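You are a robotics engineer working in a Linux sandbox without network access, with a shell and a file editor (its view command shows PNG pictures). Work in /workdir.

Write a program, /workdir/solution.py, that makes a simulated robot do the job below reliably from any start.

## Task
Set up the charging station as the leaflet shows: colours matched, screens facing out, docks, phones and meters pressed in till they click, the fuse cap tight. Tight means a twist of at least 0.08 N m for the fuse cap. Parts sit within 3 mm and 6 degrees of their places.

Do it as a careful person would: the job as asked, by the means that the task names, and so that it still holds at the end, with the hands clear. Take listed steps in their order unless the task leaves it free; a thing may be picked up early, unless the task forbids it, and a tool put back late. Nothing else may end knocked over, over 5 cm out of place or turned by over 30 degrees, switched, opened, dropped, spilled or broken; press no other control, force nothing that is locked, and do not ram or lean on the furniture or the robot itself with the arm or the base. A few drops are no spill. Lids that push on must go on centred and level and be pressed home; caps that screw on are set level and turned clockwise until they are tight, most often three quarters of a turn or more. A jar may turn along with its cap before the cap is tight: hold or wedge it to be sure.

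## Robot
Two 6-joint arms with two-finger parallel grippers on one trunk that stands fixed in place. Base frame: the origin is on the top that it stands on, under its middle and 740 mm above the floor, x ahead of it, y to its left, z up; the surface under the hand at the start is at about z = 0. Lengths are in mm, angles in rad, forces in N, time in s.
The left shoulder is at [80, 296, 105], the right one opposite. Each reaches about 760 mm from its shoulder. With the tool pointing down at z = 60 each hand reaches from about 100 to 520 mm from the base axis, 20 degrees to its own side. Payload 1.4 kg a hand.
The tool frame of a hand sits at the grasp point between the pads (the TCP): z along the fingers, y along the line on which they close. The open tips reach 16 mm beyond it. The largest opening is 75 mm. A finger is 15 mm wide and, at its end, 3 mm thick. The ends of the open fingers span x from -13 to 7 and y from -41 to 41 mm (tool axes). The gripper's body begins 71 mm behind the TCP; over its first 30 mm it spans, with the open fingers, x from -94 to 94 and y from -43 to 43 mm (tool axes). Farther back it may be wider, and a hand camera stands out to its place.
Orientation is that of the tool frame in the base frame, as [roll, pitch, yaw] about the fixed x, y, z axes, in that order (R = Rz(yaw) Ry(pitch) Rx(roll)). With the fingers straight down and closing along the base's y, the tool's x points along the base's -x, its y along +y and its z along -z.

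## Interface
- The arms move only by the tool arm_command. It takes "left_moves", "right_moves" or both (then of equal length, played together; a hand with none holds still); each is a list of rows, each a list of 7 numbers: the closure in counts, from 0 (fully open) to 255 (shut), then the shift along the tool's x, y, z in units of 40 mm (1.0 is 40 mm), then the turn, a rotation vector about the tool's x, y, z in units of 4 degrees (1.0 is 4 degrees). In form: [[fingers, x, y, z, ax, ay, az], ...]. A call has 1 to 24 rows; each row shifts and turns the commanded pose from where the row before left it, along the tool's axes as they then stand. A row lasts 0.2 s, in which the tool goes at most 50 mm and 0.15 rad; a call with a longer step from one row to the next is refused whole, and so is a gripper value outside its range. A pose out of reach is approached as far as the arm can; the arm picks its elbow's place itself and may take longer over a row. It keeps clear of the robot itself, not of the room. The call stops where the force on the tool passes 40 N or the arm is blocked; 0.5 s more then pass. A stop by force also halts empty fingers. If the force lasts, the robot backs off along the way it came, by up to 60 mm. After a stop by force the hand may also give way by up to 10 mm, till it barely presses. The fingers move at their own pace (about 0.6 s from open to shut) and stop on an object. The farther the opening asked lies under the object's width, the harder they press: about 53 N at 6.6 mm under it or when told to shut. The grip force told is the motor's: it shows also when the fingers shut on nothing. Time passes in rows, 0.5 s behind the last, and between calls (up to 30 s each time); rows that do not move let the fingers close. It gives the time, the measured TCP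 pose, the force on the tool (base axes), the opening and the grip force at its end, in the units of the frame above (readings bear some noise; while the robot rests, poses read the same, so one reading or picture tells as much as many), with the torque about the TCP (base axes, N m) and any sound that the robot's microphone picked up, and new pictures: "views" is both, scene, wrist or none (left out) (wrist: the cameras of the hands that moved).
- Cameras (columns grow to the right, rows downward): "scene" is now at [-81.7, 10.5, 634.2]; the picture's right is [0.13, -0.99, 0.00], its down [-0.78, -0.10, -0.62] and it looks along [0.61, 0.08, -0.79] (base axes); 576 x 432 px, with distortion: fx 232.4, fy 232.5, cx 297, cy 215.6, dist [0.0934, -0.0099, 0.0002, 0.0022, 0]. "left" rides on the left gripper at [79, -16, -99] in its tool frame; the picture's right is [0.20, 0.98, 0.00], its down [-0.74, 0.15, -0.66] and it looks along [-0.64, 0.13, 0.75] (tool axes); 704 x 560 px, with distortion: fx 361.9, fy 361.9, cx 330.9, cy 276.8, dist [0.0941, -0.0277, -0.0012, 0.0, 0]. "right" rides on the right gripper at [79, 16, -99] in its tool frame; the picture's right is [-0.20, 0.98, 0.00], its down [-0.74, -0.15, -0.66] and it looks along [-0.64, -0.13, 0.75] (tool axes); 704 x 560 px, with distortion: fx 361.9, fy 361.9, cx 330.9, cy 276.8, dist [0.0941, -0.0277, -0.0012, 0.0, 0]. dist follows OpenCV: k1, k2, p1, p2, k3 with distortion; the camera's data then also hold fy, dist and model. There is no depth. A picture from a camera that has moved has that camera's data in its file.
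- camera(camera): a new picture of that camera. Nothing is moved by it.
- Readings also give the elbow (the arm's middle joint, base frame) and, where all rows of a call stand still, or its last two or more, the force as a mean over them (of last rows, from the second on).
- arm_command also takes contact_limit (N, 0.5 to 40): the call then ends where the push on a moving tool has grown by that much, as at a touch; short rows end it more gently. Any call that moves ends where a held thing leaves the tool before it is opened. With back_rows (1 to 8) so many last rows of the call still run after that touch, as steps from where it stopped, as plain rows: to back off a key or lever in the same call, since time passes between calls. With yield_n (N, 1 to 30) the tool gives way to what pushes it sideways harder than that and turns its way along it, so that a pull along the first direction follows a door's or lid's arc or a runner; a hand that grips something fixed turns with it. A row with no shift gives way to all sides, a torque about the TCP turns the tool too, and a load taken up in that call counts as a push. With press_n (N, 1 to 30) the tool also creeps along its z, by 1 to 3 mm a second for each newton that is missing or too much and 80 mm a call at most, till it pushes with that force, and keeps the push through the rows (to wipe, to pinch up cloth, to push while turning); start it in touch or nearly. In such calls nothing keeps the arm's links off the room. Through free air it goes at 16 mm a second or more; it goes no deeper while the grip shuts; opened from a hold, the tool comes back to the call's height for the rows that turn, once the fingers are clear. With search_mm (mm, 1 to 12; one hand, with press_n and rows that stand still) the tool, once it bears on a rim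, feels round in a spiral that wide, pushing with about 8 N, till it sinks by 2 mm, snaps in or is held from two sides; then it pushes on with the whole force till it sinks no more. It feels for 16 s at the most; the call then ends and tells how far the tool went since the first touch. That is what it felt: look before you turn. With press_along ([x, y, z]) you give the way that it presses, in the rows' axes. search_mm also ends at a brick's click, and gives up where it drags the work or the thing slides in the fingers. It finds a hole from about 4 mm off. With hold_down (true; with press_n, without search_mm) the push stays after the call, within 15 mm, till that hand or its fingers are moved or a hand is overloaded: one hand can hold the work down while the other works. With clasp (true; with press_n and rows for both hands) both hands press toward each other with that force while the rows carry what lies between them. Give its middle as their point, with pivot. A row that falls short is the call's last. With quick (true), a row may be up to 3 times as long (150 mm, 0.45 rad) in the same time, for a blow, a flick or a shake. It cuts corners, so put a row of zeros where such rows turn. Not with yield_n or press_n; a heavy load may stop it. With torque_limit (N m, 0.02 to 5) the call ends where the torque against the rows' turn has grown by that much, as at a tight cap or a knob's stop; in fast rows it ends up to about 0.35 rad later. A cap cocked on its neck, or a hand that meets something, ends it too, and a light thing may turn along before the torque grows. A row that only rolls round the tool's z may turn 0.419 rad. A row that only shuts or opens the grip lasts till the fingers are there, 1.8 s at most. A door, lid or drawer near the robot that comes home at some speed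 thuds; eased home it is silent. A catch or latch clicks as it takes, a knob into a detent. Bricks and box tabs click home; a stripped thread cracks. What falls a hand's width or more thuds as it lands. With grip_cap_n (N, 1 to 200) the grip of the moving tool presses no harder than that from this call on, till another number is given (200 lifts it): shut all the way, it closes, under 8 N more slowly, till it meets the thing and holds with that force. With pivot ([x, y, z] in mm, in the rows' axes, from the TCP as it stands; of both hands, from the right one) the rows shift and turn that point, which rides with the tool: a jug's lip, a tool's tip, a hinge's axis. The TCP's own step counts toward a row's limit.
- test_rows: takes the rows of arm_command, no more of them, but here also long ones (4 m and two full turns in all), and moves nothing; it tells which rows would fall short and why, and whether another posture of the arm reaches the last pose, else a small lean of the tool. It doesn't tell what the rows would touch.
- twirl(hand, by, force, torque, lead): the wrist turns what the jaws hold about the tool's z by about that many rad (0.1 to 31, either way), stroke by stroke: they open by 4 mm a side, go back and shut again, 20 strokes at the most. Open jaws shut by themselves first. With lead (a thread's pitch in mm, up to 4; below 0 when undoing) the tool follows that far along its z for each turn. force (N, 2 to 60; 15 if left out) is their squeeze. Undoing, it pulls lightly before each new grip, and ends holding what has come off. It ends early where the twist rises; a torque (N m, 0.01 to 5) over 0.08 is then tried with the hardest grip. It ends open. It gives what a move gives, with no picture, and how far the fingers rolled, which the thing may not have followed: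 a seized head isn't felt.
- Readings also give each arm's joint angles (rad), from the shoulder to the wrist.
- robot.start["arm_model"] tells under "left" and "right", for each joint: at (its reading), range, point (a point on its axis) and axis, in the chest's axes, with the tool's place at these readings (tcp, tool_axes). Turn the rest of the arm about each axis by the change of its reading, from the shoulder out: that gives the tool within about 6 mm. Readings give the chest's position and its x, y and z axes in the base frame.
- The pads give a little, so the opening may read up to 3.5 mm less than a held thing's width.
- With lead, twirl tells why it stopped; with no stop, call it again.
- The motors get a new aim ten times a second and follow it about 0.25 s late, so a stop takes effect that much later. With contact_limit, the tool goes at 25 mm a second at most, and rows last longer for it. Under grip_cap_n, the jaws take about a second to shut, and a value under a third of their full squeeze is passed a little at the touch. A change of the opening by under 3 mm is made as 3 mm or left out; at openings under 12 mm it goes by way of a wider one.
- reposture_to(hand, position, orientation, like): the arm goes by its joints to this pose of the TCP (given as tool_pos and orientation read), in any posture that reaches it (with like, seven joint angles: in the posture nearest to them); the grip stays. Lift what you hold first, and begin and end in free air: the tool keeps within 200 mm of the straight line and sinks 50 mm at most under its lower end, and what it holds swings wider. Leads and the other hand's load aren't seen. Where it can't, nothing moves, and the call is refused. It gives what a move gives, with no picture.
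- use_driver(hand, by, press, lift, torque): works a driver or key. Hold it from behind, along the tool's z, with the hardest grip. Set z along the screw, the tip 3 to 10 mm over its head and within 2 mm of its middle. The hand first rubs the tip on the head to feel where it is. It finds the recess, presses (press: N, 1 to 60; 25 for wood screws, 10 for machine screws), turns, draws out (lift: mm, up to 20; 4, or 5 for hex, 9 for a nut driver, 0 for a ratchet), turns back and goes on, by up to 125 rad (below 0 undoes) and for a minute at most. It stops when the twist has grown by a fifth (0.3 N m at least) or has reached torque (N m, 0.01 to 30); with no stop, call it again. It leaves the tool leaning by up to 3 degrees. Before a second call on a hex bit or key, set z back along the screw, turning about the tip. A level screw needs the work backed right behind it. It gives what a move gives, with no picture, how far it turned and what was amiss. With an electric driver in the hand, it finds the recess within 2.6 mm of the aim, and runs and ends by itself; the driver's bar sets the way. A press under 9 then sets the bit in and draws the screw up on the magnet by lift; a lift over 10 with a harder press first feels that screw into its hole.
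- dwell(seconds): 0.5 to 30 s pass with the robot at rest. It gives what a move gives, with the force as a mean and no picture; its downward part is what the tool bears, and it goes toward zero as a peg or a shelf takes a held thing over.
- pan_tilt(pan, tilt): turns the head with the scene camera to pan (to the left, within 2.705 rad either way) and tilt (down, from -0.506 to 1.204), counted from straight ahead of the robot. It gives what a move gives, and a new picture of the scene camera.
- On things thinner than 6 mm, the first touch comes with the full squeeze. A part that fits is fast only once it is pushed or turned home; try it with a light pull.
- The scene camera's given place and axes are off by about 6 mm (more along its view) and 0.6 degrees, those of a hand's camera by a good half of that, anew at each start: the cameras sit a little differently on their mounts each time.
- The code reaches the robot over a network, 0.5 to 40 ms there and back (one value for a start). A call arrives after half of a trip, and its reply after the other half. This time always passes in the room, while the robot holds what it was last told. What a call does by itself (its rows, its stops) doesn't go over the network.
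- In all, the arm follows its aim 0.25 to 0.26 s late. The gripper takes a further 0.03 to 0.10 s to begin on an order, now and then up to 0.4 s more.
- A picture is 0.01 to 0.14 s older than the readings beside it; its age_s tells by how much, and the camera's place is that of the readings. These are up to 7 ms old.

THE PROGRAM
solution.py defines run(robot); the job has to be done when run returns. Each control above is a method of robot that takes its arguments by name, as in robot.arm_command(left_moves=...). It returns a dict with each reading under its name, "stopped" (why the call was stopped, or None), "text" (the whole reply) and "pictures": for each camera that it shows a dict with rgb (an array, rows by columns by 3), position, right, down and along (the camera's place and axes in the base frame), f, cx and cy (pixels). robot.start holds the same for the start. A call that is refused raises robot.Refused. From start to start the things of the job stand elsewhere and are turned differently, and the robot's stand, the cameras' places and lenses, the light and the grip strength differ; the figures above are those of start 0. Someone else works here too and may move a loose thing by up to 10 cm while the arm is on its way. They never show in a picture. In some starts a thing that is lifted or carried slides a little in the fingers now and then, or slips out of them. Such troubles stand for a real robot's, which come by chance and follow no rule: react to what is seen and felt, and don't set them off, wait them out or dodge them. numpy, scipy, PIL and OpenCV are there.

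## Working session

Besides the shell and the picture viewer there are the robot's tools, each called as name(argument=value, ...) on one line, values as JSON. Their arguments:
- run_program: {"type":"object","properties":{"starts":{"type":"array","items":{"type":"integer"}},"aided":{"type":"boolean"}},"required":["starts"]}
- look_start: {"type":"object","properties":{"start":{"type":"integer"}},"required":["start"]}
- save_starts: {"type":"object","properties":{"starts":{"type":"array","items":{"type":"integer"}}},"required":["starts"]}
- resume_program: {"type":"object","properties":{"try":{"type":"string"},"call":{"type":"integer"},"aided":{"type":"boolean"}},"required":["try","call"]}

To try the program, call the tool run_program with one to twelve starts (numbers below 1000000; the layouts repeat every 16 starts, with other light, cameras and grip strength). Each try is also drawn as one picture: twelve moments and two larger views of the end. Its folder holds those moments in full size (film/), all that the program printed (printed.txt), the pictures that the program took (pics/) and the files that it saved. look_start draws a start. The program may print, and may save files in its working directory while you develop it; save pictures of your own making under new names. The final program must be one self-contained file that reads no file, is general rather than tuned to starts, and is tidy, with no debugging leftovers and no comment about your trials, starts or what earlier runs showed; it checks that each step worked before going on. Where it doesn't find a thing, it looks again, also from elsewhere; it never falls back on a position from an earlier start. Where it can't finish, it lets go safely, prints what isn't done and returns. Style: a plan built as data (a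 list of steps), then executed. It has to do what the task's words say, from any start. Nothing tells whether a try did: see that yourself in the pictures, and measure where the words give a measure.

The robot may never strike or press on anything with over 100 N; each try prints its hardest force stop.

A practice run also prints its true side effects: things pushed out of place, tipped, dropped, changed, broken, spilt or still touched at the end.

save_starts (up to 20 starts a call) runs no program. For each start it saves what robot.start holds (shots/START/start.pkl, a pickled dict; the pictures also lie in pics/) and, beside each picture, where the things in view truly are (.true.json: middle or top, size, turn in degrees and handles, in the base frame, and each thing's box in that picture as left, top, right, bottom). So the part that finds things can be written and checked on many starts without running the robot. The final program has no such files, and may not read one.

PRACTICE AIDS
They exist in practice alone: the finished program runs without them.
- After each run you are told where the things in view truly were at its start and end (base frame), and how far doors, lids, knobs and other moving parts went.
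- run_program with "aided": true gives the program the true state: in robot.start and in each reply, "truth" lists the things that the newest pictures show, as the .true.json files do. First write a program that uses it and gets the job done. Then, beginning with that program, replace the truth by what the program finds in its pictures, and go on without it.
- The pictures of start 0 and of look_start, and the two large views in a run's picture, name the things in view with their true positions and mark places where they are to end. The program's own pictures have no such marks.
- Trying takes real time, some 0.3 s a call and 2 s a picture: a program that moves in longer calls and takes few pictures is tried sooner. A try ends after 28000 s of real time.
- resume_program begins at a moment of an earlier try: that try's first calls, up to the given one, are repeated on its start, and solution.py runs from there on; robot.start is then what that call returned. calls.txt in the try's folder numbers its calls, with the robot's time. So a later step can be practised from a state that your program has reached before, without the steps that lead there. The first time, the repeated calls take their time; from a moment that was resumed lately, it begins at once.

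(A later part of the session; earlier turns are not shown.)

```bash
cd /workdir && cat src/65_bench.py
```

```text
# ---------------------------------------------------------------- keeping track of the bench

SLOT_PLAY = {"phone": spread((0.8, 0.8, 0.3), (0.7, 2, 1)), "rest": spread((0.8, 0.8, 0.3), (0.7, 2.5, 1)),
             "meter": spread((1.2, 1.2, 0.5), (5, 5, 4)), "fuse": spread((0.6, 0.6, 0.3), (3, 3, 0.1))}
SNUG = spread((0.25, 0.25, 0.6), (0.4, 0.8, 0.5))
GRIP_PLAY, GRIP_CREEP = spread((1.2, 0.7, 1.2), (1.2, 2, 1.5)), spread((0.3, 0.15, 0.3), (0.2, 0.5, 0.25))
GRIP_SINK, GRIP_SLIDE = spread((2, 0.7, 4), (1.2, 2, 1.5)), spread((4, 1, 4), (2, 8, 3))
SLIDES = (0, 8, 16, 24, 32)


def level_doubt(mm, yaw, lean=0.7):
    """The doubt of something that stands about level on the bench."""
    return spread((mm, mm, 0.7 + lean / 2), (lean, lean, yaw))


class Bench:
    """The things of the job and their seats, found and followed in pictures."""

    def __init__(self, robot):
        self.robot, self.arms = robot, [Arm(robot, side) for side in ("left", "right")]
        self.station, self.leaflet = Thing("station", "station", STATION), Thing("leaflet", "leaflet", LEAFLET)
        self.racks = {kind: Thing(kind + " rack", "rack", rack_shape(kind)) for kind in RACKS}
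        self.fuse, self.cap = Thing("fuse", "fuse", FUSE), Thing("fuse cap", "cap", CAP)
        self.rests = [Thing("back rest", "rest", REST) for _ in BAYS]
        self.meters = [Thing("meter", "meter", METER) for _ in BAYS]
        self.docks = {bay: Thing(bay + " dock", "dock", dock_shape(bay)) for bay in BAYS}
        self.phones = {bay: Thing(bay + " phone", "phone", phone_shape(bay)) for bay in BAYS}
        stock = {"phone": self.phones.values(), "rest": self.rests, "meter": [*self.meters, self.fuse]}
        self.things = [self.station, self.leaflet, *self.racks.values(), self.cap, *self.docks.values(),
                       *itertools.chain(*stock.values())]
        self.slots = {}
        for kind, parts in stock.items():
            (_, _, top), feet = RACKS[kind]
            for part, foot in zip(parts, feet):
                part.seat = Seat(self.racks[kind], pose(foot), top - foot[2], SLOT_PLAY[part.kind])
                self.slots.setdefault(part.kind, []).append(part.seat)
        self.seats = {
            "fuse": Seat(self.station, pose((*HOLDER, -4)), 13.5, spread(0.3, (1.5, 1.5, 0.1)), home=True, drop=8.4),
            "cap": Seat(self.station, pose((*HOLDER, 6.5)), 13.5, spread((0.3, 0.3, 2), (1, 1, 0.1)), home=True, mouth=3.5)}
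        for bay, y in BAYS.items():
            for kind, depth in (("rest", 20), ("dock", 8.5), ("meter", 10)):
                self.seats[kind, bay] = Seat(self.station, pose((HOLES[kind][0], y, -depth)), depth, SNUG,
                                             home=True, clicks=kind != "rest")
            self.seats["phone", bay] = Seat(self.docks[bay], pose((10, 0, 20.1)), 6.4, SNUG, home=True, clicks=True)
        self.survey, self.unsure, self.missing = Survey(self.arms, self.things), {self.racks["phone"]}, set()
        self.setbacks = {arm: [] for arm in self.arms}

    def other(self, arm):
        return self.arms[arm is self.arms[0]]

    def room(self, arm, other_parked=True):
        other = self.other(arm)
        return Room(arm, other.chain.forward(other.parked if other_parked else other.angles)[0][0], self.things, self.survey)

    def parts_in(self, base):
        return [part for part in self.things if part.seat and part.seat.base is base]

    def occupant(self, seat):
        return next((part for part in self.things if seat.same(part.seat)), None)

    def put(self, thing, T, cov):
        """Notes that a thing lies on the bench at T, with all that is in it. cov goes by the bench's axes."""
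        A = carry_over(pose(R=T[:3, :3]))
        self.survey.put(thing, T, A @ cov @ A.T)
        for part in self.parts_in(thing):
            self.seat(part, part.seat)
        if thing.kind in HANDLING:
            thing.seat = Seat(None, T)

    def suspect(self, part, spot):
        """Notes that a loose part lies near a spot, in a way that is not known."""
        self.put(part, flat_pose(*spot), level_doubt(8, 0.1, 1.5))
        self.unsure.add(part)

    def seat(self, part, seat):
        part.seat = seat
        self.survey.put(part, shifted(seat.T, -seat.drop * Z), seat.play, seat.base)

    def others(self, thing):
        return [(other.shape, other.T, min(1.5 + self.survey.sway(other, thing) / 2, 6)) for other in self.things
                if other is not thing and other.T is not None]

    def see(self, view, thing):
        """Looks for a thing where it is believed to be, and learns from it if it is there."""
        if thing.T is None:
            return False
        doubt = self.survey.doubt(view, thing)
        fit = Fit(view, thing.shape, thing.T, 2 * doubt + 4 * thing.roughness, self.others(thing))
        if np.trace(doubt[:3, :3]) > 30 and fit.support > 0.5:
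            fit = Fit(view, thing.shape, fit.T, 0.2 * doubt + 4 * thing.roughness, self.others(thing))
        return self.accept(view, thing, fit)

    def track(self, view, base):
        """Looks at a dock or a rack, or else at what stands in it. A rack is light and may have been dragged along."""
        for things in ([base], self.parts_in(base)):
            if sum(self.see(view, thing) for thing in things):
                return
            if base.kind == "rack":
                saved = self.survey.save()
                self.put(base, base.T, level_doubt(5, 2))
                if sum(self.see(view, thing) for thing in things):
                    return
                self.survey.restore(saved)

    def accept(self, view, thing, fit):
        count, support = {"station": (45, 0.8), "rack": (18, 0.8), "leaflet": (60, 0.5)}.get(thing.kind, (20, 0.65))
        good = fit.count >= count and fit.support >= support
        if good:
            self.survey.learn(view, thing, fit)
        return good

    def head_view(self, pan=0.12, tilt=1.0):
        return self.survey.view(self.robot.pan_tilt(pan=pan, tilt=tilt)["pictures"]["scene"])

    def hand_view(self, arm):
        """A view from the hand, from its last move if that took one, set right by the station or else by what stands in it."""
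        if arm.side not in (arm.reply.get("pictures") or {}):
            arm.reply = {**arm.reply, "pictures": self.robot.camera(camera=arm.side)["pictures"]}
        view = self.survey.view(arm.reply["pictures"][arm.side], arm)
        view.holds_part = arm.held is not None and self.see_held(view)
        view.shows_station = self.see(view, self.station)
        for part in self.things if not view.shows_station else ():
            if at_home(part) and part.kind in ("phone", "rest", "meter"):
                self.see(view, part)
        return view

    def see_held(self, view):
        """Measures how the part sits in the hand. What was known of that is kept, unless the part has plainly slid."""
        arm, shape = view.arm, view.arm.held.shape
        tool, back = view.T @ inv(arm.mount), carry_over(inv(pose(PINCH)) @ arm.in_hand)
        snug, sunk, loose, creep = (back @ play @ back.T for play in (GRIP_PLAY, GRIP_SINK, GRIP_SLIDE, GRIP_CREEP))
        arm.hold_doubt = snug if arm.hold_doubt is None else arm.hold_doubt + creep
        held, view.blinds = view.blinds[1:], view.blinds[:1]
        others = [(thing.shape, thing.T, 1.0) for thing in self.things if thing.T is not None]
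        fit = first = Fit(view, shape, tool @ arm.in_hand, snug, others)
        in_full_view = first.count > 0.6 * Edges(view, shape, first.T, (), 2.5).count
        down = unit(tool[:3, 1] * tool[2, 1] - Z)
        for slide in SLIDES if first.support < 0.8 else ():
            rival = Fit(view, shape, shifted(first.guess, slide * down), loose if in_full_view else sunk, others)
            if rival.support > max(first.support + 0.08, fit.support) and rival.found > 1.1 * first.found + 3:
                fit = rival
            if fit.support > 0.66:
                break
        if fit.count < 15 or fit.support < (0.64 if fit.count < 200 else 0.55):
            view.blinds += held
            return False
        if norm(gap(first.guess, fit.guess)) > 1:
            arm.in_hand, arm.hold_doubt = inv(tool) @ fit.guess, loose
        soften = np.linalg.inv(np.eye(6) + fit.info @ arm.held.roughness)
        pull = soften @ (fit.info + fit.prior) @ gap(fit.guess, fit.T)
        steady, slid = (np.linalg.inv(soften @ fit.info + prior) for prior in (np.linalg.inv(arm.hold_doubt), fit.prior))
        arm.hold_doubt = slid if pull @ (slid - steady) @ pull > 14 else steady
        arm.in_hand = arm.in_hand @ step(arm.hold_doubt @ pull)
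        self.survey.locate(view)
        return True

    def mount_camera(self, arm):
        """Finds where the camera sits on the hand, from the fingers in its picture."""
        view = View(arm.reply["pictures"][arm.side], arm.gains)
        view.T, view.blinds = arm.nominal_mount, [(PALM, np.eye(4), 0)]
        A = carry_over(inv(view.T))
        fit = Fit(view, finger_shape(round(arm.opening)), np.eye(4), A @ spread((2, 2, 4), 0.3) @ A.T)
        if fit.support > arm.mount_support:
            arm.mount, arm.mount_support = inv(fit.T) @ arm.nominal_mount, fit.support

    def spot_station(self, view):
        """Finds the station in a view that may be far off, first by its coloured labels."""
        known = self.station.T is not None
        matches = (shake_sketch(view, station_sketch(), self.station.T, self.survey.doubt(view, self.station)) if known
                   else spot_sketch(view, station_sketch(), STATION_TOP, (-8, 0, 8)))
        for T in matches[:3]:
            if not known:
                self.survey.put(self.station, T, spread((40, 40, 0.3), (0.1, 0.1, 5)))
            doubt = self.survey.doubt(view, self.station) + known * spread(4, 2)
            for shape, share in ((LABELS, 0.4), (STATION, 0.15), (STATION, 0.05), (STATION, 0.02)):
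                fit = Fit(view, shape, T, doubt * share, self.others(self.station))
                T = fit.T
            if self.accept(view, self.station, fit):
                return True
        if not known:
            self.station.T = None
        return False

    def spot_rack(self, view, rack):
        """Finds a rack afresh. A match from the head that its edges do not confirm is kept for a closer look."""
        kind, saved = rack.name.split()[0], self.survey.save()
        feet = [part.seat.offset[:3, 3] for part in self.parts_in(rack) if part.kind == kind]
        matches = spot_sketch(view, rack_sketch(kind, feet), MAT, range(-40, 41, 10), None if rack.T is None else rack.T[:3, 3])
        for T in matches:
            self.put(rack, T, level_doubt(12, 4))
            if self.see(view, rack):
                return True
        self.survey.restore(saved)
        if matches and not view.arm:
            self.put(rack, matches[0], level_doubt(12, 4))
        return False

    def blobs(self, view, part):
        """Spots on the bench, then on the station, where the view shows something that may be the part, the likeliest first."""
        known = [(apply(thing.T, solid.points), 9) for thing in self.things[2:]
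                 if thing.T is not None and thing is not part and thing.kind != "dock" for solid in thing.shape.solids]
        known.append((apply(self.leaflet.T, [(x, y, z) for x, z in ((14, 23), (160, 258)) for y in (-213, 213)]), 0))
        station = [(apply(self.station.T, solid.points), 4) for solid in STATION.solids]
        look, size = ("dark", 23) if part.kind == "cap" else (part.name.split()[0], 38)
        spots = [spot - 13 * Z for spot in spot_blobs(view, look, size, BENCH_TOP + 13, known + station)
                 if -600 < spot[1] - self.station.T[1, 3] < 500]
        if part.kind == "dock":
            label = apply(self.station.T, [(x, BAYS[look] + y, 0) for x in (-7, 7) for y in (-27, 27)])
            spots += [spot - 13 * Z for spot in spot_blobs(view, look, size, STATION_TOP + 13, known + [(label, 3)])
                      if depth_in(apply(inv(self.station.T), spot), *self.station.blocks[0]) < 25]
        return spots

    def identify(self, view, part, spot):
        """Fits a loose part to a blob: lying flat on any of its faces or, failing that, propped up on something."""
        self.suspect(part, spot)
        if part.kind == "cap":
            fit = Fit(view, part.shape, part.T, self.survey.doubt(view, part), self.others(part))
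            return fit.support > 0.75 and fit.seen > 0.4 and self.accept(view, part, fit)
        for lean in (3, 16):
            fit = self.best_way(view, part, spot, self.survey.doubt(view, part) + level_doubt(0, 14, lean))
            if fit:
                face = face_of(fit.T)
                level = resting(part, face, np.r_[apply(fit.T, part.middle)[:2], spot[2]], yaw_of(fit.T[:3, :3] @ face.T))
                self.put(part, level if lean < 5 else fit.T, level_doubt(7, 5, lean))
                return self.accept(view, part, fit)
        return False

    def best_way(self, view, part, spot, doubt):
        """The fit of the way in which a part lies at a spot, if one way is clearly the right one."""
        others = self.others(part)
        patch = Patch(view, spot + 13 * Z, 42, part.name.split()[0], others)

        def rated(T, share):
            A = carry_over(inv(part.T) @ T)
            fit = Fit(view, part.shape, T, share * A @ doubt @ A.T, others)
            return patch.misfit(part.shape, fit.T) + 0.2 * (1 - fit.support), fit

        ways = [rated(resting(part, face, spot, yaw), 1) for face in FACES for yaw in np.radians(range(0, 360, 30))]
        ways.sort(key=lambda way: way[0])
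        ways = sorted(ways + [rated(fit.T, 0.3) for _, fit in ways[:10]], key=lambda way: way[0])
        misfit, best = ways[0]
        rival = min(other for other, fit in ways if norm(gap(best.T, fit.T)[3:]) > 0.5)
        return best if misfit < min(0.22, rival - 0.035) and best.support > 0.72 and best.seen > 0.2 else None

    def sort_phones(self, view):
        """Tells by their colours which phone stands in which slot of the rack. Says whether the view left no doubt."""
        bays = [bay for bay, phone in self.phones.items() if phone in self.parts_in(self.racks["phone"])]
        seats, each = [self.phones[bay].seat for bay in bays], range(len(bays))
        rim = [(x, y, z) for x, z in ((0, 124), (-5, 122)) for y in range(-20, 21, 4)]
        pixels = [view.project(apply(seat.T, rim))[None] for seat in seats]
        shares = np.array([[view.sample(uv, colour_maps(view)[bay]).mean() for uv in pixels] for bay in bays])
        order = max(itertools.permutations(each), key=lambda slots: (shares + 0.04 * np.eye(len(bays)))[each, slots].sum())
        for bay, slot in zip(bays, order):
            self.seat(self.phones[bay], seats[slot])
        return shares[each, order].min() > 0.25
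```

```bash
cd /workdir && cat src/70_worker.py
```

```text
# ---------------------------------------------------------------- moving about and looking

PATROL = [(x, y, -25) for x, ys in ((-130, (300, 100, -100, -300)), (90, (-320, -100, 100, 320))) for y in ys]


class Worker(Bench):
    """Moves the arms about the bench and finds what is not where it was believed to be."""

    def travel(self, arm, goal, opening=None, look=False):
        """Takes a hand through free air to joint angles, with the other one out of the way."""
        other = self.other(arm)
        if travel(other.angles, other.parked) > 60:
            self.park(other)
        self.move(arm, goal, opening, look)

    def move(self, arm, goal, opening=None, look=False):
        room, load = self.room(arm, other_parked=False), (arm.held, arm.in_hand) if arm.held else None
        if room.clearance(arm.angles, arm.opening, load)[0] < FREE - 5:
            way = room.way_out(arm.tool, arm.opening, load, least=-30) or [shifted(arm.tool, 30 * Z)]
            if not arm.comes_free(way[-1], 0.3):
                arm.settle()
                raise Trouble("the hand is caught")
        arm.settle()
        path = room.path(arm.angles, goal, max(arm.opening, opening or 0), load)
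        if path is None:
            raise Trouble("there is no free way for the hand")
        if arm.follow(path, 0.7 if load else 1.0, opening=opening, look=look):
            raise Trouble("the arm was stopped on its way")

    def park(self, arm):
        self.move(arm, arm.parked)

    def viewpoint(self, point, distance, arms, taken):
        """The best place (arm, joint angles, camera's position) from which a hand sees a point, away from those taken."""
        places, spots = [], point + 12 * np.r_[np.eye(3), -np.eye(3)[:2]]
        screens = [(solid, inv(thing.T)) for thing in self.things
                   if thing.T is not None and norm(apply(thing.T, thing.middle) - point) > 20
                   for solid in thing.shape.solids if thing.T[2, 3] + solid.points[:, 2].max() > point[2] + 5]
        ways = np.array(list(itertools.product((-50, -25, 0, 25, 50), range(0, 61, 12), range(-100, 101, 25), (1, 1.3, 1.7))))
        for arm in arms:
            reach = point - arm.chain.points[0]
            bearing = np.degrees(np.arctan2(reach[1], reach[0]))
            T = np.array([pose(point, tool_axes(bearing + turn, tilt) @ rot(Z, np.radians(roll))) @ pose(-far * distance * Z)
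                          for turn, tilt, roll, far in ways])
            (q, margin), eyes = arm.solve(T), (T @ arm.mount)[:, :3, 3]
            fine = (margin > 0.08) & np.all([norm(eyes - eye) > 80 for eye in taken], 0)
            if fine.any():
                fine[fine] = self.room(arm).clearance(q[fine], WIDEST) > 28
            slant = np.degrees(np.arccos(unit(eyes - point)[:, 2]))
            cost = 2 * ways[:, 3] + ((slant - 38) / 30) ** 2 + abs(ways[:, 2]) / 150 + abs(ways[:, 0]) / 100
            cost += norm(reach) / 150 + travel(arm.angles, q) / 1500
            hidden = np.zeros((len(spots), len(T)), bool)
            for (solid, back), (k, spot) in itertools.product(screens, enumerate(spots)):
                hidden[k] |= solid.hides(apply(back, spot), apply(back, eyes))
            places += zip((cost + 5 * hidden.mean(0))[fine], itertools.repeat(arm), q[fine], eyes[fine])
        return min(places, key=lambda place: place[0])[1:] if places else None

    def views_of(self, target, distance, count, arms=None):
        """Up to count views from different sides of a point, or of a thing where it is believed to be at the time."""
        taken = []
        for _ in range(count):
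            point = apply(target.T, target.middle) if isinstance(target, Thing) else target
            place = self.viewpoint(point, distance, arms or self.arms, taken)
            if place is None:
                return
            arm, angles, eye = place
            taken.append(eye)
            try:
                self.travel(arm, angles, WIDEST, look=True)
            except Trouble:
                continue
            self.mount_camera(arm)
            yield self.hand_view(arm)

    def head_views(self):
        """Views of the whole bench, with the arms out of the way in one manner after another."""
        for swing, pan, tilt in ((0, 0.12, 1.0), (-0.45, 0.3, 1.1), (0.5, -0.1, 0.9)):
            for arm in self.arms:
                goal = arm.parked + swing * np.eye(6)[0] * (1 if arm.side == "left" else -0.4)
                if travel(arm.angles, goal) > 60:
                    self.move(arm, goal) if self.station.T is not None else arm.follow(goal, look=True)
            yield self.head_view(pan, tilt)

    def survey_bench(self):
        """Lifts the hands out of the way and finds the station, the racks and the loose parts."""
        for arm in self.arms:
            arm.follow(np.r_[arm.line(pose(arm.tool[:3, 3] + (-10, 0, 75), tool_axes(0, 25))), [arm.parked]], look=True)
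            self.mount_camera(arm)
        for view in self.head_views():
            if self.station.T is None:
                if not self.spot_station(view):
                    continue
                self.survey.put(self.leaflet, self.station.T @ pose((145, -15, -36)), spread((4, 45, 1), (0.3, 1, 1)), self.station)
                self.see(view, self.leaflet)
            self.see(view, self.station)
            for rack in self.racks.values():
                if rack.T is None:
                    self.spot_rack(view, rack)
            if self.racks["phone"].T is not None:
                self.sort_phones(view)
            for part in (*self.docks.values(), self.cap):
                for spot in self.blobs(view, part)[:1] if part.T is None else []:
                    self.suspect(part, spot)
            if all(thing.T is not None for thing in self.things):
                break
        if self.station.T is None:
            raise Trouble("the station was not found")

    def calibrate(self, arm):
        """Lets a hand look at the station until its errors are known."""
        good = 0
        for view in self.views_of(apply(self.station.T, (0, 40 if arm.side == "left" else -70, 0)), 170, 5, [arm]):
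            good += view.shows_station or self.spot_station(view)
            self.glance(view)
            if good == 2:
                return
        raise Trouble(f"the {arm.side} hand did not find the station")

    def glance(self, view):
        """Learns from the racks and loose parts that happen to show."""
        for thing in self.things[2:]:
            if thing.T is not None and thing not in self.unsure and not (thing.seat and thing.seat.base) and view.shows(thing):
                self.see(view, thing)

    def find(self, part):
        """Looks at a part from near by, and searches for it if it is not there."""
        for _ in itertools.chain([part] * (part.T is not None), self.search(part)):
            if any(self.recognise(view, part) for view in self.views_of(part, 95, 3)):
                return
        raise Missing(part)

    def recognise(self, view, part):
        """Whether a view shows a part, where it is believed to be or not far from there."""
        base, saved = part.seat.base, self.survey.save()
        if base and base.kind == "rack":
            found = self.see_in_rack(view, part) or self.spot_rack(view, base) and self.see_in_rack(view, part)
        elif part not in self.unsure and self.see(view, part):
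            found = True
        elif base:
            self.survey.put(part, part.T, spread(3, 3), base)
            found = self.see(view, part)
            if not found:
                self.survey.restore(saved)
        else:
            near = [spot for spot in self.blobs(view, part) if norm(spot - part.T[:3, 3]) < 140][:2]
            found = any(self.identify(view, part, spot) for spot in near)
            if near and not found:
                self.suspect(part, near[0])
        if found:
            self.unsure.discard(part)
        return found

    def see_in_rack(self, view, part):
        rack = part.seat.base
        if self.see(view, rack) and rack in self.unsure and self.sort_phones(view):
            self.unsure.discard(rack)
        for other in self.parts_in(rack):
            if other is not part:
                self.see(view, other)
        return self.see(view, part)

    def search(self, part):
        """Looks over the bench with the head, then with the hands. Yields whenever the part has a new likely place."""
        base, tried = part.seat.base if part.seat else None, []
        if base is None and part.kind not in LOOSE or base and base.kind != "rack":
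            return
        patrol = (view for spot in PATROL for view in self.views_of(apply(self.station.T, spot), 150, 1))
        for view in itertools.chain(self.head_views(), patrol):
            if not view.arm:
                self.see(view, self.station)
            if base:
                if (self.spot_rack(view, base) or not view.arm) and part.T is not None:
                    yield part
                continue
            for spot in self.blobs(view, part)[:2]:
                if all(norm(spot - other) > 30 for other in tried):
                    tried.append(spot)
                    self.suspect(part, spot)
                    yield part
```

```bash
cd /workdir && cat src/75_job.py
```

```text
# ---------------------------------------------------------------- handling the parts

AIM = {"meter": -1.1, "rest": -0.4}  # where the foot slips in best, from the middle of the mouth
NUDGES = [(0, 0), (0, 0), (-1.5, 0), (1.5, 0), (0, 1.2), (0, -1.2), (-3, 0), (3, 0)]
CAP_OPENING, CAP_SQUEEZE, CAP_TWIST = 40, 30, 0.15


def pushes(down):
    return np.outer(down, (0, 0, -1, 0))


def wiggle(down, aside, twist):
    """Pushes that bear down while they circle sideways and twist to and fro."""
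    a = np.arange(10) * np.pi / 4
    circle = np.c_[aside * np.cos(a), aside * np.sin(a), -down + 0 * a, twist * np.sin(1.5 * a)]
    return np.r_[pushes([down / 2, down]), circle, pushes([down / 2])]


class Handler(Worker):
    """Picks parts up and sets them into seats."""

    def turns(self, part, seat):
        """The seat in each of the ways that the part may be turned in it."""
        turns = range(0, 360, 15) if part.kind in ROUND else (0, 180) if part.kind == "rest" else (0,)
        return [seat.turned(np.radians(turn)) for turn in turns]

    def on_bench(self, part, R, yaws):
        """Seats on the freest spots of the bench, for a part that is turned by R and then by each of the yaws."""
        grid = np.mgrid[-260:-50:25, -400:410:30, 0:1].reshape(3, -1).T + (*self.station.T[:2, 3], BENCH_TOP)
        grid = grid[(grid[:, 0] > 130) & (abs(grid[:, 1]) < 480)]
        T = np.array([pose(spot) for spot in grid])
        space = self.room(self.arms[0]).distance(T, np.array([[0, 0, 40, 0.0]]), [part], 200, floor=False)
        space -= 12 * (abs(grid[:, 0] - self.station.T[0, 3] - MAT_EDGE) < 22)
        for spot in part.trail + [part.T[:3, 3]] if part.T is not None else []:
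            space -= 30 * (norm(grid - spot) < 20)
        spots = grid[space >= min(48, np.sort(space)[-16])]
        spots = spots[::len(spots) // 60 + 1]
        return [Seat(None, resting(part, R, spot, yaw)) for spot in spots for yaw in np.radians(yaws)]

    def free_seats(self, part):
        """The empty slots and holes that hold a part of this kind upright."""
        holes = [self.seats[part.kind, bay].loosely() for bay in BAYS if part.kind in ("rest", "meter")]
        return [seat for seat in self.slots.get(part.kind, []) + holes if not self.occupant(seat)]

    def stages(self, part, hops):
        """Seats where a part can be set down for a change of grip."""
        if part.kind in self.slots:
            return [turned for seat in self.free_seats(part) for turned in self.turns(part, seat)]
        yaws = (-40, 0, 40, 90, -90, 135, -135, 180)
        return self.on_bench(part, face_of(part.T), yaws if hops > 2 or has_fallen(part) else yaws[:3])

    def refuges(self, arm, face):
        """Seats for the held part as it is held, those within easy reach first: its kind's own, then the bare bench."""
        part = arm.held
        for seats in (self.stages(part, 1) if part.kind in self.slots else [], self.on_bench(part, face, range(0, 360, 45))):
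            margins = [arm.solve(self.holding(arm, seat, 0))[1][0] for seat in seats]
            yield from [seats[k] for k in np.argsort(margins)[::-1][:8] if margins[k] > 0.03]

    def tasks(self, part, seat):
        """Sets of grips, each with the seats that it is to bring the part into. A fallen part is first tipped up."""
        if not has_fallen(part):
            return [([grip for arm in self.arms for grip in grips_for(part, arm)], self.turns(part, seat))]
        face = face_of(part.T)
        return [([grip for arm in self.arms for grip in tumbling_grips(part, arm, face[2], ahead)],
                 self.on_bench(part, face @ rot(np.cross(ahead, face[2]), np.radians(TUMBLE)), range(0, 360, 30)))
                for ahead in ((X, -X, Y, -Y) if face[2, 2] < -0.5 else (Z,))]

    def route(self, parts, seat, fewest=1):
        """Which of the parts is best brought into the seat, and by which legs (grip, seat)."""
        rooms, best = {arm: self.room(arm) for arm in self.arms}, (np.inf, [], None)
        routers = [Router(part, *task, rooms, self.setbacks) for part in parts for task in self.tasks(part, seat)]
        for hops in range(fewest, 4):
            for router in routers if best[0] > REGRIP * hops else []:
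                stages = self.stages(router.part, hops) if hops > 1 else ()
                best = min(best, (*router.route(stages, hops), router.part), key=lambda way: way[0])
        for part in parts if not best[1] and parts[0].kind == "dock" else []:
            face = face_of(part.T)
            grips = [grip for arm in self.arms for grip in narrow_grips(part, arm, face[2])]
            best = (*Router(part, grips, self.on_bench(part, face, range(0, 360, 60)), rooms, self.setbacks).route((), 1), part)
        if not best[1]:
            raise Trouble(f"no grip was found for the {parts[0].name}")
        return best[2], best[1]

    def close_on(self, part, grip):
        """Takes the open hand to a part and shuts it."""
        arm = grip.arm
        way = self.room(arm).with_thing(part, part.T).way_out(part.T @ grip.T, grip.opening, least=-1)
        if way is None:
            raise Trouble(f"the way to the {part.name} is blocked")
        self.travel(arm, arm.solve(way[-1])[0][0], grip.opening, look=True)
        planned, view = part.T, self.hand_view(arm)
        if not self.recognise(view, part) and view.hidden(apply(part.T, part.corners), self.others(part)).mean() < 0.7:
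            self.find(part)
            raise Trouble(f"the {part.name} was not where it had been")
        if norm(gap(planned, part.T) * np.repeat([1, 60], 3)) > 14:
            raise Trouble(f"the {part.name} has moved")
        arm.follow(arm.line(shifted(part.T @ grip.T, 5 * Z)), 0.3, look=True)
        self.see(self.hand_view(arm), part)
        arm.reach(part.T @ grip.T)
        there = norm(apply(part.T @ grip.T, PINCH) - apply(arm.tool, PINCH)) < 5
        arm.set_fingers(0) if there else arm.settle()
        if not there or abs(arm.opening + 1 - grip.width) > 3:
            arm.set_fingers(grip.opening)
            self.unsure.add(part)
            raise Trouble(f"the fingers missed the {part.name}")

    def pick(self, part, grip):
        arm, seat = grip.arm, part.seat
        self.close_on(part, grip)
        in_hand = inv(arm.tool) @ part.T
        part.trail.append(part.T[:3, 3])
        arm.held, arm.width, part.T, part.seat = part, arm.opening, None, None
        arm.in_hand, arm.hold_doubt, arm.clicked = squared(in_hand, apply(grip.T, PINCH), part.kind in ROUND), None, False
        rise = seat.depth + 10
        clear = part.trail[-1][2] + rise
        for _ in range(3):
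            arm.follow(arm.line(shifted(arm.tool, rise * Z)), 0.15, look=True)
            self.hand_view(arm)
            rise = clear - apply(arm.tool, arm.foot)[2]
            if rise < 6:
                break

    def holding(self, arm, seat, height):
        """The tool's pose that holds the part at a height above its place in a seat."""
        return shifted(seat.T, height * Z) @ inv(arm.in_hand)

    def look_at(self, arm, seat):
        """How the held part lies from its place in a seat."""
        view = self.hand_view(arm)
        if seat.base and seat.base is not self.station:
            self.track(view, seat.base)
        return gap(seat.T, arm.tool @ arm.in_hand)

    def place(self, arm, seat):
        part = arm.held
        way = self.room(arm).way_out(self.holding(arm, seat, 0), arm.opening, (part, arm.in_hand), seat.depth + 10, least=-1)
        if way is None:
            raise Trouble(f"the way to the seat of the {part.name} is blocked")
        self.travel(arm, arm.solve(way[-1])[0][0], look=True)
        self.look_at(arm, seat)
        if seat.depth:
            self.enter(arm, seat)
            if part is not self.cap:
                self.push_home(arm, seat)
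        else:
            arm.reach(self.holding(arm, seat, 6))
            arm.lower(seat.T[:3, 3], 4)
        self.release(arm, seat.loosely() if seat.clicks and not arm.clicked else seat)

    def line_up(self, arm, seat):
        """Brings the held part to just above its seat."""
        arm.settle()
        arm.follow(arm.line(self.holding(arm, seat, seat.depth + 15)), 0.2)
        for _ in range(3):
            arm.follow(arm.line(self.holding(arm, seat, seat.depth + 7)), 0.1, look=True)
            miss = self.look_at(arm, seat)
            if arm.solve(self.holding(arm, seat, 0))[1][0] < 0:
                raise Trouble(f"the {arm.held.name} cannot reach its seat as it is held")
            if norm(miss[:2]) < 4 and norm(miss[3:]) < 0.03 and miss[2] > seat.depth + 2:
                return

    def enter(self, arm, seat):
        """Brings the part's foot into the mouth of its seat. It is in once it is seen there, or holds against a light pull."""
        for nudge in NUDGES:
            self.line_up(arm, seat)
            rim = apply(seat.T, (nudge[0] + AIM.get(arm.held.kind, 0), nudge[1], seat.mouth))
            arm.steer(rim)
            arm.lower(rim, 5, look=True)
            if arm.held is self.cap:
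                self.start_thread(arm, seat)
            elif self.feel_in(arm, seat):
                return
            sunk = gap(seat.T, arm.tool @ arm.in_hand)[2] < seat.mouth + 2
            arm.settle()
            if not arm.comes_free(shifted(arm.tool, 12 * Z), 0.15) and sunk:
                return
        raise Trouble(f"the {arm.held.name} did not go into its seat")

    def feel_in(self, arm, seat):
        """Wiggles a part that rests on the rim of its seat, and says whether its foot has gone in."""
        share = 0.45 if seat.base.kind == "rack" else 1
        for feel in (wiggle(4, 3 * share, 0.12 * share), wiggle(8, 2.5 * share, 0.3 * share), None):
            miss = self.look_at(arm, seat)
            if arm.clicked or norm(miss[:2]) < 4.5 and -4 < miss[2] < max(seat.mouth - 2.8, 1.8):
                return True
            if feel is None or norm(miss[:2]) > 3.5 or miss[2] > seat.mouth - 0.8 and feel[1, 2] < -4:
                return False
            arm.press(arm.angles, feel, look=True)

    def start_thread(self, arm, seat):
        """Wiggles the cap down on to its neck and gives it the first bit of a turn."""
        arm.press(arm.angles, wiggle(4, 3, 0.12))
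        turn = seat.T @ pose(-3 * Z, rot(Z, np.radians(-15))) @ inv(seat.T)
        arm.follow(arm.line(turn @ arm.tool), 0.3)

    def push_home(self, arm, seat):
        """Pushes the part down as far as it goes: harder and harder until it clicks, if it is to click."""
        arm.follow(arm.line(self.holding(arm, seat, 0)), 0.1)
        home = arm.solve(self.holding(arm, seat, 0))[0][0]
        if seat.drop:
            return
        for force in range(6, 39, 4) if seat.clicks else (4, 8, 12) if seat.home else (3, 5):
            arm.press(home, pushes([force - 2, force]))
            miss = gap(seat.T, arm.tool @ arm.in_hand)
            astray = norm(miss[:2]) > 5 + force / 3 or miss[2] < -5 - force / 2
            if arm.clicked or astray or not seat.clicks and miss[2] < 0.5:
                break
        arm.press(home, pushes(np.linspace(force, 2, 2 + force // 5)[1:]), look=True)
        if seat.clicks and not arm.clicked:
            arm.settle()
        miss = self.look_at(arm, seat)
        if not arm.clicked and (norm(miss[:2]) > 5 or abs(miss[2]) > max(seat.mouth, 6)):
            raise Trouble(f"the {arm.held.name} gave way beside its seat")

    def release(self, arm, seat):
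        """Lets go of the part, draws the hand back and sees whether the part stands as it should."""
        arm.settle()
        part, arm.held = arm.held, None
        opening = min(arm.opening + 12, WIDEST)
        arm.set_fingers(opening)
        self.seat(part, seat)
        way = self.room(arm).way_out(arm.tool, opening, least=-30) or [shifted(arm.tool, 30 * Z)]
        arm.follow(arm.line(way[-1]), 0.25, look=True)
        if face_of(seat.T)[2] @ seat.T[2, :3] < 0.97:
            self.unsure.add(part)
            self.recognise(self.hand_view(arm), part)
        elif not self.see(self.hand_view(arm), part) and part.kind != "cap":
            any(self.recognise(view, part) for view in self.views_of(part, 95, 2))
        if seat.home and not self.sits(part):
            part.seat = seat.loosely()

    def sits(self, part):
        """Whether a part lies well within what is allowed round its seat."""
        miss = gap(shifted(part.seat.T, -part.seat.drop * Z), part.T)
        return part.kind in ROUND or norm(miss[:3]) < 2.2 and norm(miss[3:]) < 0.08

    def set_down(self, arm, goal, origin):
        """Sets the held part into its goal; failing that, back where it was or wherever else there is room."""
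        for seat in itertools.chain([goal, origin], self.refuges(arm, face_of(origin.T))):
            try:
                return self.place(arm, seat)
            except Trouble as trouble:
                if arm.held is None or arm.has_lost():
                    raise
                self.setbacks[arm].append(self.holding(arm, seat, 0))
                print(f"{trouble}; trying another way")
        raise Trouble(f"there is no place for the {arm.held.name}")

    def advance(self, parts, seat, fewest=1):
        """Carries one of the parts one leg of its way into a seat, and tells which. One that slides at once is put back."""
        for part in parts:
            if part.T is None or part in self.unsure or self.survey.sway(part, self.station) > 3.5:
                self.find(part)
        part, legs = self.route(parts, seat, fewest)
        (grip, goal), origin = legs[0], part.seat
        self.setbacks[grip.arm].append(part.T @ grip.T)
        self.pick(part, grip)
        self.setbacks[grip.arm].pop()
        slid = norm(apply(inv(grip.arm.in_hand), PINCH) - apply(grip.T, PINCH)) > 12
        self.set_down(grip.arm, origin if slid else goal, origin)
        return part

    def install(self, parts, seat):
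        """Brings one of the parts into its home, by way of other places if need be."""
        under = self.fuse if self.cap in parts else seat.base
        if under is not self.station and not at_home(under):
            raise Trouble(f"the {under.name} is not in its place")
        name, parts = parts[0].name, [part for part in parts if not at_home(part) and part not in self.missing]
        for _ in range(8 * bool(parts)):
            parts = [self.advance(parts, seat)]
            if at_home(parts[0]):
                return
        raise Trouble(f"no {name} got into its seat")


def squared(in_hand, point, round_part):
    """A part's pose in the hand once the shut fingers have centred it and turned it flat against them."""
    R = in_hand[:3, :3]
    across = unit(Y - R[:, 2] * R[1, 2]) if round_part else max([*R.T, *-R.T], key=lambda axis: axis[1])
    R = Rotation.from_rotvec(np.cross(across, Y)).as_matrix() @ R
    return pose(apply(in_hand, point) * (1, 0, 1) - R @ point, R)
```

```bash
cd /workdir && cat src/35_spot.py; cat tb2.py; cat /tmp/d3.py; cat g1.py; cat lg.sh
```

```text
# ---------------------------------------------------------------- spotting things in a wide view

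BENCH = np.array([[40, -520], [680, 720]])


def colour_maps(view):
    """For each kind of surface, how much each pixel looks like it."""
    if not hasattr(view, "maps"):
        r, g, b = np.log(view.image + 0.03).transpose(2, 0, 1)
        u, v, bright = r - g, b - g, view.image.max(2)
        ramp = lambda x, low, high: np.clip((x - low) / (high - low), 0, 1).astype(np.float32)
        maps = {"red": ramp(u - 0.7 * abs(v), 0.15, 0.45), "yellow": ramp(-v - 2.5 * abs(u - 0.17), 0.15, 0.5),
                "green": ramp(np.minimum(-0.62 * u, -v), 0.07, 0.22), "blue": ramp(np.minimum(v, 0.25 - u), 0.21, 0.38)}
        maps["colour"] = np.max(list(maps.values()), 0)
        maps["dark"] = ramp(-bright, -0.48, -0.3) * (1 - maps["colour"])
        maps["white"] = ramp(bright, 0.4, 0.62) * ramp(-np.hypot(u, v), -0.25, -0.12)
        maps["ground"] = (1 - maps["dark"]) * (1 - maps["colour"])
        view.maps = maps
    return view.maps


def station_sketch():
    patches = [(HOUSING.solids[0].points, "white"), (box((-43.2, -43), (-183, 147), (-28, -7)).points, "dark")]
    for bay, y in BAYS.items():
        patches += [(box((17, 45), (y - 20, y + 20), 0.1).points, "dark"), (box(7, (y - 27, y + 27), 0.1).points, bay)]
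    return patches


def rack_sketch(kind, feet):
    """Coloured patches, the farthest first, that look like a rack with things at these feet from the robot's side."""
    a, b, h = RACKS[kind][0]
    contents = {"phone": [(box(5, 29, (24, 124)), "colour"), (box((-5.2, -5), 24, (24, 117)), None)],
                "rest": [(box(2, 25, (20, 85)), "white")],
                "meter": [(box(6, 12, (12, 62)), "white"), (box((-6.2, -6), 9, (18, 55)), None)]}[kind]
    patches = [(box(a + 14, b + 14, (0, h)).points, "ground"), (box(a + 4, b + 4, (0, h + 3)).points, None),
               (box(a, b, (0, h)).points, "dark")]
    return patches + [(solid.points + foot, look) for foot in sorted(feet, key=lambda p: -p[0]) for solid, look in contents]


def match_sketch(view, patches, T, reach):
    """Slides a sketch drawn at T over the picture. Gives the best score and the pose that goes with it."""
    outlines = [view.project(apply(T, points)) for points, _ in patches]
    low = np.floor(np.concatenate(outlines).min(0)).astype(int)
    size = np.ceil(np.concatenate(outlines).max(0)).astype(int) - low + 1
    if size.max() > 1.2 * view.size.max():
        return 0.0, T
    looks = sorted({look for _, look in patches if look})
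    canvas = np.zeros(size[::-1], np.uint8)
    for outline, (_, look) in zip(outlines, patches):
        hull = cv2.convexHull(np.rint((outline - low) * 8).astype(np.int32))
        cv2.fillConvexPoly(canvas, hull, looks.index(look) + 1 if look else 0, shift=3)
    window = np.float32([[1, 0, reach - low[0]], [0, 1, reach - low[1]]])
    score = np.zeros((2 * reach + 1, 2 * reach + 1))
    for k, look in enumerate(looks):
        mask = (canvas == k + 1).astype(np.float32)
        area = cv2.warpAffine(colour_maps(view)[look], window, tuple(size + 2 * reach), flags=cv2.INTER_NEAREST)
        score += np.log(0.05 + cv2.matchTemplate(area, mask, cv2.TM_CCORR).clip(0) / max(mask.sum(), 1)) / len(looks)
    _, best, _, at = cv2.minMaxLoc(score)
    return np.exp(best), pose(view.on_level(view.project(T[:3, 3]) + at - reach, T[2, 3])[0], T[:3, :3])


def spot_sketch(view, patches, level, yaws, around=None):
    """The best few poses of a sketch anywhere on the bench, or near a point, the best first."""
    cell = int(view.focus[0] / 6)
    uv = np.mgrid[cell // 2:view.size[0]:cell, cell // 2:view.size[1]:cell].reshape(2, -1).T
    spots = view.on_level(uv, level)
    spots = spots[((spots[:, :2] > BENCH[0] + (60, 0)) & (spots[:, :2] < BENCH[1] - (90, 0))).all(1)]
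    if around is not None:
        spots = spots[norm(spots[:, :2] - around[:2]) < 220]
    tries, found = [match_sketch(view, patches, flat_pose(*spot, yaw), cell // 2 + 3)
                    for spot in spots for yaw in np.radians(yaws)], []
    while tries and len(found) < 4:
        best = max(tries, key=lambda t: t[0])
        tries = [t for t in tries if norm(t[1][:3, 3] - best[1][:3, 3]) > 30]
        for turn in (0.16, 0.08, 0.04):
            best = max((match_sketch(view, patches, best[1] @ pose(R=rot(Z, k * turn)), 5) for k in (-1, 0, 1)), key=lambda t: t[0])
        found.append(best)
    return [T for score, T in sorted(found, key=lambda t: -t[0]) if score > 0.3 and T[0, 3] > BENCH[0, 0] + 90]


def shake_sketch(view, patches, T, cov):
    """The best few poses of a sketch that is believed to be at T, give or take cov."""
    chance, found = np.random.default_rng(0), [(0.0, T)]
    for share, count, reach in ((1.2, 60, 45), (0.4, 40, 14), (0.15, 24, 6)):
        shakes = chance.multivariate_normal(np.zeros(6), cov, count) * share
        found += [match_sketch(view, patches, best @ step(d), reach) for d, (_, best) in zip(shakes, itertools.cycle(found))]
        found = sorted(found, key=lambda f: -f[0])[:4]
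    return [T for score, T in found if score > 0.2]


class Patch:
    """The free pixels round a point of a view, to judge poses of a thing of one colour by."""

    def __init__(self, view, point, radius, colour, others):
        self.eye = view.T[:3, 3]
        reach = radius * view.focus[0] / apply(inv(view.T), point)[2]
        grid = np.mgrid[-1:1:90j, -1:1:90j].reshape(2, -1).T
        uv = view.project(point) + 1.2 * reach * grid[norm(grid) < 1]
        free = view.holds(uv) & ~view.hidden(view.on_level(uv, point[2] + 8), others)
        self.ends = view.on_level(uv[free], -10)
        self.colour = view.sample(uv[None], colour_maps(view)[colour])[0, free]
        self.light = np.log(view.sample(uv[None])[0, free].max(1) + 0.03)

    def misfit(self, shape, T):
        """The share of the thing's area that a pose leaves unexplained: by its colour, and by an even light on each face."""
        eye, ends = apply(inv(T), self.eye), apply(inv(T), self.ends)
        nearest, side, filled = np.ones(len(ends)), np.zeros(len(ends), int), np.zeros(len(ends))
        for solid in shape.solids:
            share, face = solid.entry(eye, ends)
            front = share < nearest
            sides = (np.c_[solid.planes[:, :3], -solid.planes[:, :3]]).argmax(1)
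            nearest[front], side[front], filled[front] = share[front], sides[face[front]], solid.tone in COLOURS
        weight = filled * self.colour
        even = np.bincount(side, weight * self.light, 6) / (np.bincount(side, weight, 6) + 1e-6)
        uneven = weight * np.minimum((self.light - even[side]) ** 2 / 0.3 ** 2, 1)
        return ((filled - self.colour) ** 2 + 0.3 * uneven).sum() / (self.colour.sum() + 1)


def spot_blobs(view, look, size, level, known):
    """Places of patches of one look that suit a thing of this size, the best first. known: (points, margin) to leave out."""
    mask = (colour_maps(view)[look] > 0.5).astype(np.uint8)
    for points, margin in known:
        inside = apply(inv(view.T), points)[:, 2] > 10
        if inside.sum() > 2:
            hull = cv2.convexHull(np.rint(view.project(points[inside])).astype(np.int32))
            cv2.fillConvexPoly(mask, hull, 0)
            cv2.polylines(mask, [hull], True, 0, max(1, int(2 * margin * view.focus[0] / norm(points.mean(0) - view.T[:3, 3]))))
    _, _, stats, middles = cv2.connectedComponentsWithStats(cv2.morphologyEx(mask, cv2.MORPH_OPEN, np.ones((2, 2))))
    found = []
    for (_, _, wide, high, area), uv in zip(stats[1:], middles[1:]):
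        spot = view.on_level(uv, level)[0]
        depth = apply(inv(view.T), spot)[2]
        share = area * (depth / view.focus[0] / size) ** 2 * depth / norm(spot - view.T[:3, 3])
        if (spot[:2] > BENCH[0]).all() and (spot[:2] < BENCH[1]).all() and 0.04 < share < 2.5:
            found.append((np.exp(-abs(np.log(share))) * min(1, area / max(wide, high) ** 2 / 0.5), spot))
    return [spot for _, spot in sorted(found, key=lambda f: -f[0])]
from g1 import *
import glob,os
def snap(d,n):
    sn=max(x for x in [int(os.path.basename(p)[:-4]) for p in glob.glob('runs/%s/snap/*.pkl'%d)] if x<=n);return snap_load('runs/%s/snap/%d.pkl'%(d,sn),globals())
def look(d,n,bay,s0=None):
    tp=tape('runs/'+d);j=snap(d,s0 or n)
    for m in n if isinstance(n,range) else [n]:
      if m<len(tp):
       for a in j.arms:
        r=tp[m][2]
        if a.side in r['pictures'] and r[a.side+'_finger_gap']>74:
            a.held=None;a.read(r);a.reply={**r,'pictures':{a.side:pic(tp,m,a.side)}};v=j.hand_view(a);part=j.docks[bay];t0=time.time()
            for spot in j.blobs(v,part)[:2]:
                ok=j.identify(v,part,spot);print(d,m,spot.round(),ok,apply(part.T,part.middle).round(),'lean %.0f'%np.degrees(lean_of(part.T)),'%.0fs'%(time.time()-t0),[(t['centre'],t['tilt']) for t in r.get('truth') or [] if t['name']==part.name])
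    return j
if __name__=='__main__':
  for d,n,bay in(('026_start40',230,'yellow'),('026_start47',176,'blue'),('026_start50',30,'red'),('026_start50',161,'blue')):
    j=snap(d,n);t0=time.time()
    try:_,legs=j.route([j.docks[bay]],j.seats['dock',bay]);g,s=legs[0];print(d,g.arm.side,g.width,g.opening,apply(g.T,PINCH),s.T[:3,3],'%.0fs'%(time.time()-t0))
    except Trouble as e:print(d,e,'%.0fs'%(time.time()-t0))
  look('026_start35',range(31,42),'yellow',30);look('026_start35',range(186,205),'blue',185)
import sys;sys.path.insert(0,'/workdir')
from tb2 import *
def tp_get(d,ns):
    f=open('runs/%s/tape.pkl'%d,'rb');pickle.load(f);out={}
    for n in range(1,max(ns)+1):
        x=pickle.load(f)
        if n in ns:out[n]=x
    return out
for d,s0,ns in (('027_start47',775,(775,777,780)),('027_start42',437,(439,442,444)),('027_start47',40,(42,45,46,51,54)),('027_start36',458,(456,458))):
    tp=tp_get(d,ns);j=snap(d,s0);a=[a for a in j.arms if a.held]
    if not a:print('none');continue
    a=a[0]
    for m in ns:
        r=tp[m][2]
        if a.side not in r['pictures']:continue
        a.read(r);a.reply={**r,'pictures':{a.side:pic(tp,m,a.side)}};old=a.in_hand;t0=time.time();v=j.hand_view(a)
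        print(d,m,a.held.name,v.holds_part,gap(old,a.in_hand)*np.repeat([1,57.3],3),'%.2f'%(time.time()-t0))
from dev import *
from snap import *
from t import tape
def pic(tp,n,side):
    p=dict(tp[n][2]['pictures'][side]);p['rgb']=cv2.imdecode(p['rgb'],1);return p
if __name__=='__main__':
  tp=tape('runs/022_start40')
  e=snap_load('runs/022_start40/snap/609.pkl',globals());print(e.arms[1].errors[0],e.arms[0].errors[0],e.station.T[:3,3])
  for n in (11,13,15,17,19):
    j=snap_load('runs/022_start40/snap/7.pkl',globals());a=j.arms[1];a.read(tp[n][2]);v=j.survey.view(pic(tp,n,'right'),a)
    b=e.arms[1];b.read(tp[n][2]);true=inv(b.tool@b.mount)@e.station.T;d=gap(j.station.T,v.T@true);C=j.survey.doubt(v,j.station)
    print(n,d*np.repeat([1,57.3],3),np.sqrt(np.diag(C))*np.repeat([1,57.3],3),'mahal %.1f'%np.sqrt(d@np.linalg.solve(C+spread(1,.3),d)),[gap(v.T@true,T)[[0,1,5]].round(2) for T in spot_sketch(v,station_sketch(),STATION_TOP,(-8,0,8),j.station.T[:3,3])])
#!/bin/bash
# lg.sh run from to : log lines of calls from..to
awk -v a=$2 -v b=$3 '{n=substr($2,2)+0} n>=a&&n<=b' runs/$1/log.txt | grep -v -e ' sight' | sed -e 's/ dq .*lag \[[^]]*\]//; s/ sd \[.*//; s/  */ /g; s/^ *[0-9.]* //' | cut -c1-${4:-130}
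```

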